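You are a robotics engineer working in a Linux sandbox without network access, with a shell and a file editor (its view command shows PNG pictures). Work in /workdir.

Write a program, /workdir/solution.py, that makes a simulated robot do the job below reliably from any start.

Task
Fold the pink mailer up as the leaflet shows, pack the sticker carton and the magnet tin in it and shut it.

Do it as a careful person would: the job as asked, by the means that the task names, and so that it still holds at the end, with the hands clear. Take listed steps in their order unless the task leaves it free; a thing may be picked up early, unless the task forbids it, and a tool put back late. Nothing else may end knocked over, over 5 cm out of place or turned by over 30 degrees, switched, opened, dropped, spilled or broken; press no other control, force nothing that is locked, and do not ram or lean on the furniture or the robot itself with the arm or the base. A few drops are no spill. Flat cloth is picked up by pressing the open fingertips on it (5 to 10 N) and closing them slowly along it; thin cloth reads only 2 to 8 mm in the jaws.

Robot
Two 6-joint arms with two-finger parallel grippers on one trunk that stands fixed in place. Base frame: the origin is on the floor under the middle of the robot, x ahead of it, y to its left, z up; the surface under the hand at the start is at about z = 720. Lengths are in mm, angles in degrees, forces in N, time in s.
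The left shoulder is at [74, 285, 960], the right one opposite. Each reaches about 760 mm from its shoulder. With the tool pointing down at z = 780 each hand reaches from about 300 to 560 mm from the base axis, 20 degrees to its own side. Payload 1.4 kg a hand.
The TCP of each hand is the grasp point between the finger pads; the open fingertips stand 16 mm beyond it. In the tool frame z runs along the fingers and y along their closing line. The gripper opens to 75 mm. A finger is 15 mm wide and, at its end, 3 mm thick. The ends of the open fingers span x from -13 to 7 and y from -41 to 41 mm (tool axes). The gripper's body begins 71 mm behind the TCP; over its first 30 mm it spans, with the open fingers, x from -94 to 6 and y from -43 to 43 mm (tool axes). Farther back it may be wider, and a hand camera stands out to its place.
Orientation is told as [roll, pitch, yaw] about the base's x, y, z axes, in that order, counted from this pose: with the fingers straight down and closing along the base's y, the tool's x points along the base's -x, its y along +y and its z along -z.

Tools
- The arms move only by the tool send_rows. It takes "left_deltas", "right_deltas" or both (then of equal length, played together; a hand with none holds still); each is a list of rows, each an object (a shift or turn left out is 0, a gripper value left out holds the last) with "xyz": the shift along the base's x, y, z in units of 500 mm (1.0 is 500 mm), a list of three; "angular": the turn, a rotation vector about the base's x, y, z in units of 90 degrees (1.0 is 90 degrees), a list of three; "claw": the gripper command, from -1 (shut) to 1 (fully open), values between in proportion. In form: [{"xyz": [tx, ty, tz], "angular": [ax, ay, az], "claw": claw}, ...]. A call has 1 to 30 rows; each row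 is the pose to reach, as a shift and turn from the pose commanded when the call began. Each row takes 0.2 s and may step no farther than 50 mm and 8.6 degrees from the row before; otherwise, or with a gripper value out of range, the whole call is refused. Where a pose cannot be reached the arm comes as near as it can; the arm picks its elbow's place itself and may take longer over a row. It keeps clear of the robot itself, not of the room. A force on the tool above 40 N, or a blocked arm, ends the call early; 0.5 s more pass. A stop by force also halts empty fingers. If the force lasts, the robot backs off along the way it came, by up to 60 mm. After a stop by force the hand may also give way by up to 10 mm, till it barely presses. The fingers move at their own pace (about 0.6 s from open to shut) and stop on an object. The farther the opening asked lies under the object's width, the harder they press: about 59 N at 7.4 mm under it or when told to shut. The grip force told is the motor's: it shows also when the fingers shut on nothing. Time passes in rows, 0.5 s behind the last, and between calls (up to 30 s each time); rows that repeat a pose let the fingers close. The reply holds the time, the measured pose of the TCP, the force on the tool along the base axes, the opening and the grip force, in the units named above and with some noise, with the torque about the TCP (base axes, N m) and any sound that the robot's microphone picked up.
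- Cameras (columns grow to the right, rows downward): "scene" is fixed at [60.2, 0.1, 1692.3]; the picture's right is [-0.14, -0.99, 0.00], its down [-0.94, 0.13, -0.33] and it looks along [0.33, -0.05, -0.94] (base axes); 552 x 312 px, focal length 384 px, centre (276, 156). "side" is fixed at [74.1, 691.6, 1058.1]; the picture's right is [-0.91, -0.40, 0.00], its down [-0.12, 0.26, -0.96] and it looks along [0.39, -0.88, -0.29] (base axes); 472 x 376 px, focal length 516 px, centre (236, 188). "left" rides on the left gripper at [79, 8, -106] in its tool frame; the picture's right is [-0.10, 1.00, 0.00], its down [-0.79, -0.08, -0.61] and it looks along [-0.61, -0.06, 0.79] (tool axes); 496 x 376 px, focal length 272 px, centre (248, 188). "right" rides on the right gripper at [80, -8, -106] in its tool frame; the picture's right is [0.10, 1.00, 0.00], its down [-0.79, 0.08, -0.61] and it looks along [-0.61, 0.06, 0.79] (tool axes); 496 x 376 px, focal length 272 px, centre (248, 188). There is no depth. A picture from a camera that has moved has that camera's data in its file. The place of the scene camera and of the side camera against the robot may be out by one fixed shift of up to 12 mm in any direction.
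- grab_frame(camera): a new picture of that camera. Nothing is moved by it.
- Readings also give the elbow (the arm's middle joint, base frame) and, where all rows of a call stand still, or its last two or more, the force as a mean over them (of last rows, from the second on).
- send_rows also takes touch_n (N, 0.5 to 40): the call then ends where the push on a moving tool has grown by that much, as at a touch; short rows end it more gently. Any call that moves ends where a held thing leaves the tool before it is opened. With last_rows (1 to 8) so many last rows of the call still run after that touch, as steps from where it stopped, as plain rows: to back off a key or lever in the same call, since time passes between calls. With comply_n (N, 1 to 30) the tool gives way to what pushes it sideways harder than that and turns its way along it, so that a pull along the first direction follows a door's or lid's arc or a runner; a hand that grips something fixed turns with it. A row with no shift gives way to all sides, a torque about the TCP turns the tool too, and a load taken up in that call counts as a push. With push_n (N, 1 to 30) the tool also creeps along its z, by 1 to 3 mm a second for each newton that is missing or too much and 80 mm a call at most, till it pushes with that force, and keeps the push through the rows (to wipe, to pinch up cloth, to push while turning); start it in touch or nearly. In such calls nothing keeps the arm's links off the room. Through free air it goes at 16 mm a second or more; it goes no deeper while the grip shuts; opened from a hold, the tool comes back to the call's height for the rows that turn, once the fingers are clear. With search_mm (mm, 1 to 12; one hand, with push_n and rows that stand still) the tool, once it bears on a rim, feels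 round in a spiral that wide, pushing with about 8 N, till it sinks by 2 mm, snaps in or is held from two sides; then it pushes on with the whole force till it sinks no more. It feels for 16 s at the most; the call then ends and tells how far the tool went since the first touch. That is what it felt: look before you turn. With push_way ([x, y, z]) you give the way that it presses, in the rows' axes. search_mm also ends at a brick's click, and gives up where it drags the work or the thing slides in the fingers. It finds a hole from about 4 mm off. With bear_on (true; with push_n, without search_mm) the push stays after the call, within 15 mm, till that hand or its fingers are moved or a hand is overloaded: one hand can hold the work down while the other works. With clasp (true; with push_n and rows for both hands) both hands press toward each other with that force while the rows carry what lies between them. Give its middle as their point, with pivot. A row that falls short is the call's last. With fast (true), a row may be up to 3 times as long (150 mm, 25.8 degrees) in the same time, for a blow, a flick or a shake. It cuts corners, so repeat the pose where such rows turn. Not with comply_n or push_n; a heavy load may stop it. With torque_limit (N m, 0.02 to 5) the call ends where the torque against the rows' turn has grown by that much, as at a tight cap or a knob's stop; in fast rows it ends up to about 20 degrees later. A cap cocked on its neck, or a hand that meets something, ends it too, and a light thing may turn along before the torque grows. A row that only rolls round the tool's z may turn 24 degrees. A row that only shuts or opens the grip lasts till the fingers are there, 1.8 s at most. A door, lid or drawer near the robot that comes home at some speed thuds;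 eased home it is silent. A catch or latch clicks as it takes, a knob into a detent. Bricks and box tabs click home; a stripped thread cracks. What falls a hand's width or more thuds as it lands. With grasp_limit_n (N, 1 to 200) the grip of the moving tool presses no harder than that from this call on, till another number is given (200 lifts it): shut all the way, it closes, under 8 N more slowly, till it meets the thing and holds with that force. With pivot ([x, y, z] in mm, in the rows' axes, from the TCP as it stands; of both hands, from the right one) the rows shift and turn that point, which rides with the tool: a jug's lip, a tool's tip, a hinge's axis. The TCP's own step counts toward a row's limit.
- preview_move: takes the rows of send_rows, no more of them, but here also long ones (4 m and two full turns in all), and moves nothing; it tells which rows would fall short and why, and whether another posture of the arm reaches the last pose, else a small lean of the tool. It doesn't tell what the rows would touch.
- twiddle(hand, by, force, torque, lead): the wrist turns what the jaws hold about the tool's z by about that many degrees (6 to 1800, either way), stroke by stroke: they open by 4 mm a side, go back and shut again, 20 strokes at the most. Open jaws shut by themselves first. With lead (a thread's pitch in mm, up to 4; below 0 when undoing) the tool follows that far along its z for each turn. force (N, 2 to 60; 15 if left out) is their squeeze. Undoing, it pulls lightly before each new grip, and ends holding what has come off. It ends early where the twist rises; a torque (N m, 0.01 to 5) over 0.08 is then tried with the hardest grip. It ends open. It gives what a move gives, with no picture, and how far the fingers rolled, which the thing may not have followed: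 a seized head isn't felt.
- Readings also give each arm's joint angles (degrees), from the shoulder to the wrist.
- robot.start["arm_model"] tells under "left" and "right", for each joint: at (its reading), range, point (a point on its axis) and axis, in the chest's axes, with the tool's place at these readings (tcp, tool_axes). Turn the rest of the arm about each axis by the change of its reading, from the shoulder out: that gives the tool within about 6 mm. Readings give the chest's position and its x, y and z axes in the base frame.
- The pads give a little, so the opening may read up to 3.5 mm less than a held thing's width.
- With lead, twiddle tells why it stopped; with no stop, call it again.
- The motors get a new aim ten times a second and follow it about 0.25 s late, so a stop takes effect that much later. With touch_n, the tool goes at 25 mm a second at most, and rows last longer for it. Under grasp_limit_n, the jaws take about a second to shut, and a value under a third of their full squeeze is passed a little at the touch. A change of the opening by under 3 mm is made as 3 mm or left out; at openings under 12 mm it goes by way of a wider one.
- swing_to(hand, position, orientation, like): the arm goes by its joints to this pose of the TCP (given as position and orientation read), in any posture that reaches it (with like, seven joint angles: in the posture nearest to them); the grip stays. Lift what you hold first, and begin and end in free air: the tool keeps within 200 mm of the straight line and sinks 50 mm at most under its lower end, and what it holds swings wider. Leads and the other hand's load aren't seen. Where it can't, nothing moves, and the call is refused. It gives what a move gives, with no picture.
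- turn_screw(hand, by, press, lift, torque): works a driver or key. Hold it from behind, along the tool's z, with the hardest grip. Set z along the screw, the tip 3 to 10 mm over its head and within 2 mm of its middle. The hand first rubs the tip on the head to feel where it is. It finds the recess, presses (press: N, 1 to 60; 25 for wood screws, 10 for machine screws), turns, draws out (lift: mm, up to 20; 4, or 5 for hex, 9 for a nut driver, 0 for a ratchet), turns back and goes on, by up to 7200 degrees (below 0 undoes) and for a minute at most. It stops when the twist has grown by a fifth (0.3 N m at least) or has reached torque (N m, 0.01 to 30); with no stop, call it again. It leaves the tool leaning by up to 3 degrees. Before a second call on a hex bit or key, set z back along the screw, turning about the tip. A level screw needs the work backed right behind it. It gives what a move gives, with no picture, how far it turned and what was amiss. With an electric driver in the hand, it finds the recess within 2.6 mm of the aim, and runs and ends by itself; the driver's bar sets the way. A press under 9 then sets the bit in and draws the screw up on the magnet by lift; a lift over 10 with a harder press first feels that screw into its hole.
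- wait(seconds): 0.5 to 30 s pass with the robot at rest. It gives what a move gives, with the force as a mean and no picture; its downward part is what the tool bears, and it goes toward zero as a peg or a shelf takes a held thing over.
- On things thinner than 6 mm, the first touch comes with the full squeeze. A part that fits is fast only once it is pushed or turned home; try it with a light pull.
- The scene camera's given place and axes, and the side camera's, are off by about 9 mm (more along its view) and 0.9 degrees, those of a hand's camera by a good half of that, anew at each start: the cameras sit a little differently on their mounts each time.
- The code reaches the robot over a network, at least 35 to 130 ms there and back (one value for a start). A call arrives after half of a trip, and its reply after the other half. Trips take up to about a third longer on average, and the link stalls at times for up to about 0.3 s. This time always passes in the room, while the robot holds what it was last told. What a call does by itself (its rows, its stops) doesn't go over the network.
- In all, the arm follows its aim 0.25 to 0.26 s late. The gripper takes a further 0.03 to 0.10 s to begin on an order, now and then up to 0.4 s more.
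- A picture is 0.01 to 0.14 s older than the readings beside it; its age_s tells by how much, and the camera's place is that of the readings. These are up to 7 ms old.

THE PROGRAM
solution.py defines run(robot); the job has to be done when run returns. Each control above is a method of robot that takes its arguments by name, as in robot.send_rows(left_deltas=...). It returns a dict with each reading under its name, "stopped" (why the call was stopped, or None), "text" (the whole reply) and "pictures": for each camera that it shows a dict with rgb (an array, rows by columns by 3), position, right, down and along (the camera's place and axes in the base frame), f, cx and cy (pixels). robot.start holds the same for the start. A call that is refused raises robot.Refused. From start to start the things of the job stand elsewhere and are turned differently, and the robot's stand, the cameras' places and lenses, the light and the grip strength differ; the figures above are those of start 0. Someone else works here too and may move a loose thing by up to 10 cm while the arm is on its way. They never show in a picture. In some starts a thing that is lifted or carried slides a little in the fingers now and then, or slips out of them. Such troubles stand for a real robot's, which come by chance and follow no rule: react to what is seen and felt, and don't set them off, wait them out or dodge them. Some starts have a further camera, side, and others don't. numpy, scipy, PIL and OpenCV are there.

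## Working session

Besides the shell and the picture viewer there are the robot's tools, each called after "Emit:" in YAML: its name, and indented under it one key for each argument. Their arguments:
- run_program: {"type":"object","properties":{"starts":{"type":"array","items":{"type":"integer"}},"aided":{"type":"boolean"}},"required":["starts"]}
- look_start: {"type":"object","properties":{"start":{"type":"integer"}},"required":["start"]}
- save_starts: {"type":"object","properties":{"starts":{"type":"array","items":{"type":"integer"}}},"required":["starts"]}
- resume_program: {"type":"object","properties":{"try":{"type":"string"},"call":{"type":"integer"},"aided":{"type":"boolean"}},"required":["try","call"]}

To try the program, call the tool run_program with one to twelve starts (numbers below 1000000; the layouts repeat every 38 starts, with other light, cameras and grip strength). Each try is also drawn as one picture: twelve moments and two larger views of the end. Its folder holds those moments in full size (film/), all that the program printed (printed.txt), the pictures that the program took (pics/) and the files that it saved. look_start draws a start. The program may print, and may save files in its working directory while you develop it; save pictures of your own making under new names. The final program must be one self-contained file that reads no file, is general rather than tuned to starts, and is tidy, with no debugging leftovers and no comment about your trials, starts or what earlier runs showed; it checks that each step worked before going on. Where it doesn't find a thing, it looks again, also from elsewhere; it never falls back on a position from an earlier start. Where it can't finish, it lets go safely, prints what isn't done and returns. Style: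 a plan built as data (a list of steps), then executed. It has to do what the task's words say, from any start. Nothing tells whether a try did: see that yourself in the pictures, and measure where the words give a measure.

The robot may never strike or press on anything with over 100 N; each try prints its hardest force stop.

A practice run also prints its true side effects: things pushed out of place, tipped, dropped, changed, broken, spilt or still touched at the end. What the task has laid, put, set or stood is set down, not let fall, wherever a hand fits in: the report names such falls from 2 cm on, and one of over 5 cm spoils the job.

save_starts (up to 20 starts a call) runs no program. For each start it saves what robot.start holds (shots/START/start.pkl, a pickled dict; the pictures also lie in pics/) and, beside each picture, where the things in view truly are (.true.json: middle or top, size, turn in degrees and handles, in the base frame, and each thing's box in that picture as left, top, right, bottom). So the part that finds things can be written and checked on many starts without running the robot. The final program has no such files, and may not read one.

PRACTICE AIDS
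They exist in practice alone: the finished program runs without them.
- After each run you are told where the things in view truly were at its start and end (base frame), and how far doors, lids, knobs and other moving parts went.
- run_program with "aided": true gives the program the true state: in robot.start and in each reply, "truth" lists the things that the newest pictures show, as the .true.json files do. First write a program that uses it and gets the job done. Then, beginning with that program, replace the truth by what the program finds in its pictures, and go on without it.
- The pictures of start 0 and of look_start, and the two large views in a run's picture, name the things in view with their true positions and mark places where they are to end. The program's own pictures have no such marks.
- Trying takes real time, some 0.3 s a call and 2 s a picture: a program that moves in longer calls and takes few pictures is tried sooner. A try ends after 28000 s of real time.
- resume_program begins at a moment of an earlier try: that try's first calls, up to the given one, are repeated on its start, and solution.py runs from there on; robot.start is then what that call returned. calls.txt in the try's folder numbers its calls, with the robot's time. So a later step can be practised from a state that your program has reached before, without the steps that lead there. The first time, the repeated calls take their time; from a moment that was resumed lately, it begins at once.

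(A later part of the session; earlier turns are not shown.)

Emit:
resume_program:
  try: "058_start19"
  call: 368
  aided: true

```text
start 19: the program ran to its end; ended at 688 s after 117 calls; force stops 0; side effects: order box front is still touched; picture: runs/060_start19/film.png
truly, at the start (base frame, mm): pink mailer middle [436.0, -38.0, 721.0], turned -84.0 degrees; sticker carton middle [576.0, 327.0, 728.0], turned -65.0 degrees; pink mailer inside top [440.0, -37.0, 723.0], turned -84.0 degrees; magnet tin middle [585.0, -243.0, 728.0], turned -157.0 degrees; pink mailer left front ear middle [339.0, 67.0, 721.0], turned to -0.0 degrees (shut 90.0, open 0.0); pink mailer left inner wall middle [415.0, 149.0, 721.0], turned to 0.0 degrees (shut 90.0, open 0.0); pink mailer left wall top middle [418.0, 117.0, 721.0], turned to 0.0 degrees (shut 90.0, open 0.0); pink mailer left outer wall middle [422.0, 85.0, 721.0], turned to -0.0 degrees (shut 90.0, open 0.0); pink mailer front wall middle [351.0, -47.0, 721.0], turned to -0.0 degrees (shut 90.0, open 0.0); pink mailer left back ear middle [507.0, 86.0, 721.0], turned to 0.0 degrees (shut 90.0, open 0.0); pink mailer back wall middle [521.0, -28.0, 721.0], turned to -0.0 degrees (shut 90.0, open 0.0); pink mailer left lid wing middle [594.0, 85.0, 721.0], turned to 0.0 degrees (shut 90.0, open 0.0); pink mailer right front ear middle [365.0, -161.0, 721.0], turned to 0.0 degrees (shut 90.0, open 0.0); pink mailer right outer wall middle [450.0, -160.0, 721.0], turned to -0.0 degrees (shut 90.0, open 0.0); pink mailer right inner wall middle [457.0, -225.0, 721.0], turned to 0.0 degrees (shut 90.0, open 0.0); pink mailer lid middle [605.0, -19.0, 721.0], turned to 0.0 degrees (shut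 90.0, open 0.0)
truly, at the end (base frame, mm): pink mailer middle [419.0, 5.0, 721.0], turned -77.0 degrees; sticker carton middle [576.0, 327.0, 728.0], turned -65.0 degrees; pink mailer inside top [423.0, 6.0, 723.0], turned -77.0 degrees; magnet tin middle [585.0, -243.0, 728.0], turned -157.0 degrees; pink mailer front wall middle [365.0, -7.0, 751.0], turned to 91.3 degrees (shut 90.0, open 0.0); pink mailer right inner wall middle [439.0, -79.0, 752.0], turned to 92.5 degrees (shut 90.0, open 0.0); pink mailer right wall top middle [440.0, -83.0, 781.0], turned to 86.8 degrees (shut 90.0, open 0.0); pink mailer right outer wall middle [441.0, -86.0, 751.0], turned to 89.5 degrees (shut 90.0, open 0.0); pink mailer back wall middle [474.0, 18.0, 751.0], turned to 90.6 degrees (shut 90.0, open 0.0); pink mailer left lid wing middle [463.0, 96.0, 840.0], turned to 100.8 degrees (shut 90.0, open 0.0); pink mailer right lid wing middle [505.0, -71.0, 838.0], turned to 57.9 degrees (shut 90.0, open 0.0); pink mailer left inner wall middle [399.0, 89.0, 752.0], turned to 89.2 degrees (shut 90.0, open 0.0); pink mailer left wall top middle [399.0, 93.0, 781.0], turned to 90.1 degrees (shut 90.0, open 0.0); pink mailer lid middle [499.0, 24.0, 829.0], turned to -28.4 degrees (shut 90.0, open 0.0); pink mailer left outer wall middle [398.0, 96.0, 751.0], turned to 89.5 degrees (shut 90.0, open 0.0); pink mailer tuck flap middle [521.0, 29.0, 903.0], turned to 34.2 degrees (shut 90.0, open 0.0)
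truly, parts that move: pink mailer left front ear turns from 90 (shut) to 0 (open) degrees: -0 at the start, -0 to 89.5 on the way, 89.5 at the end; pink mailer left inner wall turns from 90 (shut) to 0 (open) degrees: 0 at the start, 0 to 101.5 on the way, 89.2 at the end; pink mailer left wall top turns from 90 (shut) to 0 (open) degrees: 0 at the start, 0 to 91.1 on the way, 90.1 at the end; pink mailer left outer wall turns from 90 (shut) to 0 (open) degrees: -0 at the start, -0 to 89.6 on the way, 89.5 at the end; pink mailer front wall turns from 90 (shut) to 0 (open) degrees: -0 at the start, -0 to 91.3 on the way, 91.3 at the end; pink mailer left back ear turns from 90 (shut) to 0 (open) degrees: 0 at the start, 0 to 89.5 on the way, 89.5 at the end; pink mailer back wall turns from 90 (shut) to 0 (open) degrees: -0 at the start, -0 to 90.7 on the way, 90.6 at the end; pink mailer left lid wing turns from 90 (shut) to 0 (open) degrees: 0 at the start, -1.5 to 172 on the way, 100.8 at the end
=90 liw=89 low=90 lwt=90 l=-26 riw=92 row=90 rwt=87
== checkpoint 410 tuck t=585.5
  412 r(108,81,115.8) w36 F(-1,0,-0) | lfe=90 fw=91 lwt=90 liw=89 low=90 rwt=87 l=-26 bw=90 row=90 riw=92 tf=65 x=413 y=-2 yaw=-106
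  415 r(106,84,113.1) w2.2 g57 F(-1,0,-0) | 
  416 r(103,72,119.4) w2.2 g56 F(1,-0,1) | rlw=28 l=-24
  417 r(95,62,123.7) w2.2 g57 F(-1,2,-2) | rlw=57 l=-21
  418 r(82,55,125.0) w2.2 g57 F(0,2,-1) | rlw=87 l=-19
  419 r(68,59,125.6) w2.2 g58 F(1,-0,3) | rlw=117 tf=57
  420 r(93,63,124.4) w2.2 g57 F(-0,1,-1) | rlw=60 l=-20
  421 r(94,63,124.1) w2.2 g58 F(0,1,-1) | rlw=58
  422 r(95,62,122.3) w30 F(-0,1,-1) | l=-26
  423 r(123,24,160.3) w30 F(-0,2,-2) | 
[429] wing seen [412.   -2.1] -104.6 front=91 back=89 lid=-26 tuck=62 lo=88 lt=179 li=85 lfe=90 lbe=90 lw=-0 ro=90 rt=86 ri=92 rfe=89 rbe=90 rw=58 share 0.63 n 188
     true box [414.0, -1.0, 722.0] yaw -105.0 tilt 0 bw=90 fw=91 lfe=90 liw=89 low=90 lwt=90 l=-26 riw=92 rlw=58 row=90 rwt=87
== checkpoint 429 wing t=610.5
[451] held seen [414.2   6.8] -75.4 front=91 back=91 lid=-27 tuck=58 lo=90 lt=90 li=90 lfe=90 lbe=90 lw=-2 ro=89 rt=88 ri=92 rfe=89 rbe=90 rw=58 share 0.73 n 256
     true box [414.0, 5.0, 721.0] yaw -76.0 tilt 0 bw=90 fw=91 liw=89 low=90 lwt=90 l=-26 riw=92 rlw=58 row=90 rwt=87 tf=57
== checkpoint 451 held t=641.0
   [458] ['the left forearm leant on something, up to 5 N']
[468] wing seen [416.9   6.6] -76.5 front=91 back=89 lid=-25 tuck=59 lo=90 lt=90 li=90 lfe=90 lbe=90 lw=60 ro=89 rt=88 ri=92 rfe=89 rbe=90 rw=58 share 0.72 n 251
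     true box [418.0, 6.0, 721.0] yaw -77.0 tilt 0 bw=90 fw=91 liw=89 llw=59 low=90 lwt=90 l=-26 riw=92 rlw=58 row=90 rwt=87 tf=56
== checkpoint 468 wing t=664.3
  470 l(-114,78,106.9) w52 F(0,-0,0) | llw=59 x=418 y=6 yaw=-77
  472 l(-86,70,114.8) w52 F(1,-0,0) | llw=87
  473 l(-68,68,118.0) w52 F(1,0,0) | llw=105 l=-31
  474 l(-57,70,119.7) w45 F(2,0,-1) | llw=122 l=-29
  475 l(-44,73,120.4) w36 F(2,-0,-1) | llw=139 l=-27
  476 l(-42,77,118.7) w27 F(5,-1,-1) | llw=150 tf=44
  477 l(-41,82,117.1) w8.1 g10 F(4,-1,-1) | llw=172 l=-25 tf=14
  478 l(-50,65,110.5) w70 F(-0,0,0) | llw=101 l=-28 tf=34
  479 l(-122,65,111.4) w70 F(0,0,0) | 
[485] flat seen [417.5   7.8] -77.1 front=91 back=89 lid=-26 tuck=37 lo=92 lt=91 li=90 lfe=85 lbe=90 lw=102 ro=89 rt=88 ri=92 rfe=89 rbe=90 rw=60 share 0.66 n 264
     true box [419.0, 5.0, 721.0] yaw -77.0 tilt 0 bw=91 fw=91 liw=89 llw=101 low=90 lwt=90 l=-28 riw=92 rlw=58 row=90 rwt=87 tf=34
== checkpoint 485 flat t=687.8
```

```bash
cd /workdir && ls && wc -l src/*.py dev/*.py
```

```text
dev
pics
runs
shots
solution.py
src
src_old
start0
v
   140 src/10_geometry.py
   289 src/20_vision.py
   268 src/30_arms.py
   103 src/40_calibrate.py
   117 src/50_job.py
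   333 src/60_folding.py
    32 dev/base0.py
    22 dev/cal_a.py
    35 dev/cal_b.py
    38 dev/cal_c.py
    19 dev/dev_geo.py
    19 dev/dev_tab.py
    48 dev/dry.py
    14 dev/e1.py
    42 dev/e10.py
    59 dev/e11.py
    30 dev/e12.py
    29 dev/e13.py
    12 dev/e14.py
     8 dev/e15.py
    10 dev/e16.py
    13 dev/e17.py
     5 dev/e18.py
    19 dev/e19.py
    17 dev/e2.py
     8 dev/e20.py
    12 dev/e21.py
    10 dev/e22.py
    16 dev/e23.py
    22 dev/e24.py
    12 dev/e25.py
    12 dev/e26.py
    13 dev/e27.py
    16 dev/e28.py
     6 dev/e29.py
    19 dev/e3.py
    13 dev/e30.py
    12 dev/e31.py
    21 dev/e4.py
    21 dev/e5.py
    24 dev/e6.py
    23 dev/e7.py
    31 dev/e8.py
    37 dev/e9.py
    89 dev/harness.py
    23 dev/kfit.py
    18 dev/kin0.py
    11 dev/mont.py
    27 dev/off.py
    51 dev/util.py
    27 dev/x.py
    90 dev/x_old.py
  2385 total
```

```bash
cd /workdir && cat src/10_geometry.py && cat src/30_arms.py
```

```text
import contextlib
import re
from collections import namedtuple

import cv2
import numpy as np
from scipy.optimize import least_squares
from scipy.spatial.distance import cdist
from scipy.spatial.transform import Rotation

# ---------------------------------------------------------------- frames

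TABLE_Z = 720.0
UP = np.array([0.0, 0.0, 1.0])
TOOL_DOWN = np.diag([-1.0, 1.0, -1.0])
HANDS = ("left", "right")


def unit(v):
    v = np.asarray(v, float)
    return v / np.linalg.norm(v)


def turn(axis, degrees):
    return cv2.Rodrigues(unit(axis) * np.radians(degrees))[0]


def frame(rotation=None, position=(0, 0, 0)):
    result = np.eye(4)
    if rotation is not None:
        result[:3, :3] = rotation
    result[:3, 3] = position
    return result


def inverse(f):
    return frame(f[:3, :3].T, -f[:3, :3].T @ f[:3, 3])


def apply(f, points):
    return np.asarray(points, float) @ f[:3, :3].T + f[:3, 3]


def twist(x):
    """The frame given by a rotation vector in degrees and a shift."""
    return frame(cv2.Rodrigues(np.radians(np.asarray(x[:3], float)))[0], x[3:6])


def turn_about(point, axis, degrees):
    rotation = turn(axis, degrees)
    return frame(rotation, point - rotation @ np.asarray(point, float))


def on_table(x, y, yaw):
    return frame(turn(UP, yaw), (x, y, TABLE_Z))


def yaw_of(f):
    return np.degrees(np.arctan2(f[1, 0], f[0, 0]))


def wrap(degrees):
    return (degrees + 180.0) % 360.0 - 180.0


# ---------------------------------------------------------------- the mailer
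# The mailer's frame lies on the table under the middle of its floor, with x
# along its long side and y toward the lid. Outlines are those of the flat blank.

CARD = 2.6
FLOOR_X, FLOOR_Y, WALL = 93.1, 56.5, 59.2
EAR_X, EAR_END = 89.9, 142.2
TOP_X, INNER_X, INNER_END = 152.3, 159.2, 217.0
LID_Y, TUCK_Y, TUCK_END = 115.7, 225.3, 278.0
WING_X, WING_END = 82.0, 131.7
SLOT_X, SLOT_Y = (84.3, 88.7), (18.0, 42.0)


def mirrored(points, sx=1, sy=1):
    return [(sx * x, sy * y) for x, y in points]


def both_halves(points):
    return points + mirrored(points, sx=-1)[::-1]


def mailer_panels():
    """name: (parent, a point of the hinge, the way from the hinge into the panel, outline)."""
    notch = [(10 * np.sin(a), -LID_Y + 10 * np.cos(a)) for a in np.radians([90, 68, 45, 22, 1])]
    corner = [(58.5 + 19 * np.cos(a), TUCK_END - 19 + 19 * np.sin(a)) for a in np.radians([0, 22, 45, 68, 90])]
    panels = {
        "floor": (None, None, None, both_halves([(FLOOR_X, -FLOOR_Y), (FLOOR_X, FLOOR_Y)])),
        "front": ("floor", (0, -FLOOR_Y), (0, -1), both_halves([(EAR_X, -FLOOR_Y), (EAR_X, -LID_Y)] + notch)),
        "back": ("floor", (0, FLOOR_Y), (0, 1), both_halves([(EAR_X, FLOOR_Y), (EAR_X, LID_Y)])),
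        "lid": ("back", (0, LID_Y), (0, 1), both_halves([(WING_X, LID_Y), (WING_X, TUCK_Y)])),
        "tuck": ("lid", (0, TUCK_Y), (0, 1), both_halves([(77.5, TUCK_Y)] + corner)),
    }
    ear = [(EAR_X, 59.8), (138.5, 60.6), (EAR_END, 64.5), (EAR_END, 97.8), (117.3, 111.8), (EAR_X, 113.8)]
    wing = [(WING_X, 117.8), (94, 120.7), (104, 127.2), (113.8, 136.6), (123.7, 151), (WING_END, 164),
            (WING_END, 200.8), (WING_X, 218.3)]
    for s, side in ((-1, "left"), (1, "right")):
        def strip(x0, y0, x1, y1):
            return mirrored([(x0, -y0), (x1, -y1), (x1, y1), (x0, y0)], s)
        panels[side + " outer"] = ("floor", (s * FLOOR_X, 0), (s, 0), strip(FLOOR_X, 58, TOP_X, 58))
        panels[side + " top"] = (side + " outer", (s * TOP_X, 0), (s, 0), strip(TOP_X, 54.8, INNER_X, 54.6))
        panels[side + " inner"] = (side + " top", (s * INNER_X, 0), (s, 0), strip(INNER_X, 54.6, INNER_END, 51.8))
        panels[side + " front ear"] = ("front", (s * EAR_X, 0), (s, 0), mirrored(ear, s, -1))
        panels[side + " back ear"] = ("back", (s * EAR_X, 0), (s, 0), mirrored(ear, s))
        panels[side + " wing"] = ("lid", (s * WING_X, 0), (s, 0), mirrored(wing, s))
    return panels


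PANELS = mailer_panels()
SLOTS = [mirrored([(SLOT_X[0], SLOT_Y[0]), (SLOT_X[1], SLOT_Y[0]), (SLOT_X[1], SLOT_Y[1]), (SLOT_X[0], SLOT_Y[1])],
                  sx, sy) for sx in (-1, 1) for sy in (-1, 1)]


NAMES = list(PANELS)


class Mailer:
    """Where the mailer lies and how far each crease is folded, named by the panel beyond it."""

    def __init__(self, place, angles=None):
        self.place = place
        self.angles = dict.fromkeys(NAMES[1:], 0.0) | (angles or {})

    def but(self, angles=None, place=None):
        return Mailer(self.place if place is None else place, self.angles | (angles or {}))

    def frames(self):
        """For each panel, the frame that takes it from the flat blank to where it is."""
        frames = {"floor": self.place}
        for name, angle in self.angles.items():
            parent, hinge, way, _ = PANELS[name]
            frames[name] = frames[parent] @ turn_about((*hinge, CARD / 2), (way[1], -way[0], 0), angle)
        return frames

    def outlines(self):
        return [apply(f, [(x, y, CARD / 2) for x, y in PANELS[name][3]]) for name, f in self.frames().items()]

# ---------------------------------------------------------------- the arms

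JOINT_RANGE = np.array([[-148, 173], [-88, 118], [20, 175], [-88, 88], [2, 178], [-118, 118]], float)
JOINT_STIFFNESS = np.array([80, 80, 80, 10, 10, 10]) * 1000.0
JOINT_FRICTION = np.array([4, 5, 4, 1, 0.7, 0.5])
UPPER_ARM, FOREARM, FOREARM_RISE, WRIST = 264.0, 245.0, 60.0, 74.0
WRIST_TO_TCP = np.array([44.0, 0.0, 166.3])
TIP = np.array([0.5, 0.0, 16.0])
FULL_WIDTH = 75.0


class Trouble(Exception):
    """A step that could not be done."""


def spin(axis, degrees):
    """A turn about one of the three coordinate axes."""
    c, s = np.cos(np.radians(degrees)), np.sin(np.radians(degrees))
    i, j = (axis + 1) % 3, (axis + 2) % 3
    rotation = np.eye(3)
    rotation[i, i], rotation[i, j], rotation[j, i], rotation[j, j] = c, -s, s, c
    return rotation


def arm_links(side, q):
    """The frames of turret, upper arm, forearm, wrist, hand and tool; side is 1 on the left and -1 on the right."""
    steps = (((60, 300 * side, 960), 2, -side * q[0]), ((20, 0, 0), 1, q[1]), ((0, 0, UPPER_ARM), 1, q[2]),
             ((-FOREARM_RISE, 0, FOREARM), 1, q[3]), ((0, 0, WRIST), 0, side * (90 - q[4])))
    links = [np.eye(4)]
    for shift, axis, angle in steps:
        links.append(links[-1] @ frame(spin(axis, angle), shift))
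    roll = spin(2, -side * q[5])
    return links[1:] + [links[-1] @ frame(roll, roll @ WRIST_TO_TCP)]


def arm_joints(side, tool):
    """The joint angles that put the tool there, or None beyond the arm's length."""
    x, z = tool[:3, 0], tool[:3, 2]
    wrist = apply(tool, -WRIST_TO_TCP) - (60, 300 * side, 960)
    heading = np.arctan2(wrist[1], wrist[0])
    out, across = np.array([np.cos(heading), np.sin(heading), 0]), np.array([-np.sin(heading), np.cos(heading), 0])
    pitch = np.arctan2(z @ out, z[2]) % (2 * np.pi)
    inward = np.cos(pitch) * out - np.sin(pitch) * UP
    roll = np.arctan2(np.cross(z, inward) @ x, inward @ x)
    r, h = wrist @ out - WRIST * np.sin(pitch) - 20, wrist[2] - WRIST * np.cos(pitch)
    a, b, d = UPPER_ARM, np.hypot(FOREARM, FOREARM_RISE), np.hypot(r, h)
    if not 60 < d < a + b:
        return None
    shoulder = np.arctan2(r, h) - np.arccos((a * a + d * d - b * b) / (2 * a * d))
    elbow = np.pi - np.arccos((a * a + b * b - d * d) / (2 * a * b)) + np.arctan2(FOREARM_RISE, FOREARM)
    return np.degrees([-side * heading, shoulder, elbow, pitch - shoulder - elbow,
                       np.pi / 2 + side * np.arcsin(np.clip(z @ across, -1, 1)), -side * roll])


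HAND_BALLS = np.array([(-70, 18, -92, 27), (-70, -18, -92, 27), (-18, 18, -92, 27), (-18, -18, -92, 27), (-44, 0, -122, 44),
                       (-44, 0, -166, 50), (86, 0, -116, 28), (35, 0, -105, 16)], float)
FINGER_BALLS = np.array([(0, 2, 8, 8), (-8, 3, -10, 15), (-20, 8, -34, 20), (-12, 12, -58, 19), (-42, 12, -52, 19),
                        (-72, 12, -62, 19)], float)


def arm_balls(side, q, width):
    """The arm as balls: middle and radius."""
    links = arm_links(side, q)
    hand = np.vstack([HAND_BALLS] + [(FINGER_BALLS + (0, width / 2, 0, 0)) * (1, s, 1, 1) for s in (-1, 1)])
    joints = [links[1][:3, 3], links[2][:3, 3], apply(links[2], (-60, 0, 50)), links[3][:3, 3], links[4][:3, 3]]
    limbs = [(*(a + (b - a) * k / n), radius) for a, b, radius, n in zip(joints, joints[1:], (50, 50, 40, 48), (7, 2, 6, 2))
             for k in range(n)]
    return np.vstack([np.column_stack([apply(links[-1], hand[:, :3]), hand[:, 3]]), limbs])


def tool_at(tip, pointing, camera_side):
    """The tool's frame with the middle of the fingertips at a point."""
    z = unit(pointing)
    x = unit(camera_side - z * np.dot(camera_side, z))
    rotation = np.column_stack([x, np.cross(z, x), z])
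    return frame(rotation, tip - rotation @ TIP)


def shifted(f, shift):
    return frame(f[:3, :3], f[:3, 3] + shift)


def between(a, b, share):
    rotation = cv2.Rodrigues(cv2.Rodrigues(b[:3, :3] @ a[:3, :3].T)[0] * share)[0] @ a[:3, :3]
    return frame(rotation, a[:3, 3] + share * (b[:3, 3] - a[:3, 3]))


def apart(a, b):
    """The distance and the angle between two frames."""
    cosine = (np.trace(b[:3, :3] @ a[:3, :3].T) - 1) / 2
    return np.linalg.norm(b[:3, 3] - a[:3, 3]), np.degrees(np.arccos(np.clip(cosine, -1, 1)))


def read_pose(reply, hand):
    rotation = Rotation.from_euler("xyz", reply[hand + "_orientation"], degrees=True).as_matrix()
    return frame(rotation @ TOOL_DOWN, reply[hand + "_position"])


class Arm:
    """One arm: what it reads, what it was told, and how the truth differs from both."""

    def __init__(self, name, start):
        self.name, self.side = name, 1 if name == "left" else -1
        self.offsets, self.shift = np.zeros(6), np.zeros(3)
        self.read(start)
        self.command, self.opening = self.reading, FULL_WIDTH
        self.mount = inverse(self.reading) @ Picture(start["pictures"][name]).camera

    def read(self, reply):
        self.reading = read_pose(reply, self.name)
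        self.width, self.grip = reply[self.name + "_width"], reply[self.name + "_grip_force"]
        self.force = np.array(reply[self.name + "_ft_force"])

    def at_joints(self, q):
        return shifted(arm_links(self.side, q + self.offsets)[-1], self.shift)

    def as_true(self, tool):
        q = arm_joints(self.side, tool)
        return tool if q is None else self.at_joints(q)

    def joints_for(self, pose):
        q = arm_joints(self.side, shifted(pose, -self.shift))
        return None if q is None else q - self.offsets

    @property
    def pose(self):
        return self.as_true(self.reading)

    @property
    def aim(self):
        return self.as_true(self.command)

    @property
    def tip(self):
        return apply(self.pose, TIP)

    def balls(self, pose=None, width=None):
        q = self.joints_for(self.pose if pose is None else pose)
        return arm_balls(self.side, q + self.offsets, self.width if width is None else width) + (*self.shift, 0)

    def levers(self, q):
        tip = apply(self.at_joints(q), TIP)
        return np.array([apply(self.at_joints(q + 0.01 * step), TIP) - tip for step in np.eye(6)]) / np.radians(0.01)

    def pressing(self, pose, force):
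        """The aim at which the soft arm, held at a pose, presses with a force at its fingertips."""
        q = self.joints_for(pose)
        if q is None:
            raise Trouble(f"the {self.name} hand cannot reach")
        return self.at_joints(q + np.degrees(self.levers(q) @ force / JOINT_STIFFNESS))

    def push(self):
        """The force with which the fingertips press, told by how far the joints lag."""
        q = self.joints_for(self.pose)
        torques = np.radians(self.joints_for(self.aim) - q) * JOINT_STIFFNESS
        return np.linalg.lstsq(self.levers(q) / JOINT_FRICTION[:, None], torques / JOINT_FRICTION, rcond=None)[0]

    def margin(self, pose):
        """How many degrees the joints stay inside their ranges at a true pose."""
        q = self.joints_for(pose)
        return -90.0 if q is None else min((q - JOINT_RANGE[:, 0]).min(), (JOINT_RANGE[:, 1] - q).min())


class Rig:
    """Moves the hands along true poses and takes pictures with true camera places."""

    def __init__(self, robot):
        self.robot = robot
        self.arms = {name: Arm(name, robot.start) for name in HANDS}
        self.scene_fix, self.levels, self.clicks = np.eye(4), {}, 0

    def take(self, reply):
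        self.clicks += sum(line.count("click") for line in reply["text"].splitlines() if line.startswith("heard"))
        for arm in self.arms.values():
            arm.read(reply)
        return reply

    def move(self, paths, step=40.0, swing=8.0, hold=0, carrying=False, **options):
        """Plays {hand: [pose or (pose, opening), ...]} together. Tells why it stopped early, or None."""
        legs = max(len(path) for path in paths.values())
        now = {name: (self.arms[name].aim, self.arms[name].opening) for name in paths}
        rows = {name: [] for name in paths}
        for leg in range(legs):
            goals = {name: path[min(leg, len(path) - 1)] for name, path in paths.items()}
            goals = {name: goal if isinstance(goal, tuple) else (goal, now[name][1]) for name, goal in goals.items()}
            gaps = np.array([apart(now[name][0], goals[name][0]) for name in paths])
            count = max(1, int(np.ceil((gaps / (step, swing)).max() - 1e-3)))
            for name in paths:
                (a, open_a), (b, open_b) = now[name], goals[name]
                rows[name] += [(between(a, b, share), open_a + share * (open_b - open_a))
                               for share in np.arange(1, count + 1) / count]
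            now = goals
        for name in paths:
            rows[name] += rows[name][-1:] * hold
            if min(self.arms[name].margin(pose) for pose, _ in rows[name]) < -3:
                raise Trouble(f"the {name} hand cannot reach")
        for first in range(0, len(rows[name]), 30):
            stopped = self.send({name: rows[name][first:first + 30] for name in paths}, options)
            if stopped and "left the tool" in stopped and not carrying:
                done = first + int(re.search(r"row (\d+)", stopped + " row 1")[1]) - 1
                return self.move({name: rows[name][done:] for name in paths}, step, swing, **options)
            if stopped:
                return stopped
        return None

    def travel(self, hand, poses, opening):
        """Takes a hand through some poses by its joints, and lets it come to rest."""
        arm = self.arms[hand]
        path, joints = [], [arm.joints_for(pose) for pose in [arm.aim] + poses]
        for a, b in zip(joints, joints[1:]):
            fine = [arm.at_joints(a + share * (b - a)) for share in np.linspace(0, 1, 9)]
            count = int(8 * max((np.array(apart(p, q)) / (45, 8)).max() for p, q in zip(fine, fine[1:]))) + 1
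            path += [(arm.at_joints(a + (k + 1) / count * (b - a)), opening) for k in range(count)]
        return self.move({hand: path}, step=48, swing=8.4, hold=1)

    def send(self, rows, options):
        deltas, ends = {}, {}
        for name, poses in rows.items():
            arm = self.arms[name]
            deltas[name + "_deltas"] = []
            for pose, opening in poses:
                goal = arm_links(arm.side, arm.joints_for(pose))[-1]
                swing = Rotation.from_matrix(goal[:3, :3] @ arm.command[:3, :3].T).as_rotvec(degrees=True)
                deltas[name + "_deltas"].append({"xyz": ((goal[:3, 3] - arm.command[:3, 3]) / 500).tolist(),
                                                 "angular": (swing / 90).tolist(),
                                                 "claw": float(np.clip(2 * opening / FULL_WIDTH - 1, -1, 1))})
            ends[name] = (goal, opening)
        reply = self.take(self.robot.send_rows(**deltas, **options))
        resting = {name: [(arm.aim, arm.opening)] for name, arm in self.arms.items() if name not in rows}
        for name, arm in self.arms.items():
            arm.command, arm.opening = ends.get(name, (arm.command, arm.opening))
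            if reply["stopped"] or f"{name} hand out of reach" in reply["text"]:
                self.aim_anew(arm, reply)
        if resting and "left the tool" in (reply["stopped"] or ""):
            self.move(resting, step=12)
        return reply["stopped"]

    def aim_anew(self, arm, reply):
        """After a call that ended early, tells an arm to stay where it reads, so that its command is known again."""
        arm.command = read_pose(reply, arm.name)
        arm.opening = min(arm.opening, arm.width) if reply[arm.name + "_grip_force"] > 4 else arm.width
        with contextlib.suppress(self.robot.Refused):
            self.take(self.robot.swing_to(hand=arm.name, position=reply[arm.name + "_position"],
                                          orientation=reply[arm.name + "_orientation"],
                                          like=reply[arm.name + "_joint angles"]))

    def settle(self, goals, within=0.8, tries=3):
        """Trims the commands of hands in free air till they truly stand at their goals."""
        for _ in range(tries):
            errors = {name: goal[:3, 3] - self.arms[name].pose[:3, 3] for name, goal in goals.items()}
            errors = {name: error for name, error in errors.items() if np.linalg.norm(error) > within}
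            if not errors:
                break
            self.move({name: [frame(goals[name][:3, :3], self.arms[name].aim[:3, 3] + error)]
                       for name, error in errors.items()})

    def look(self, name):
        picture = Picture(self.robot.grab_frame(camera=name)["pictures"][name], self.levels.get(name))
        if name in self.arms:
            picture.camera = self.arms[name].pose @ self.arms[name].mount
            hide_gripper(picture, self.arms[name].pose, self.arms[name].width, 6)
        else:
            picture.camera, picture.slack = self.scene_fix @ picture.camera, (0.05, 1.0)
        for arm in self.arms.values():
            if arm.name != name:
                hide_balls(picture, arm.balls())
        return picture
```

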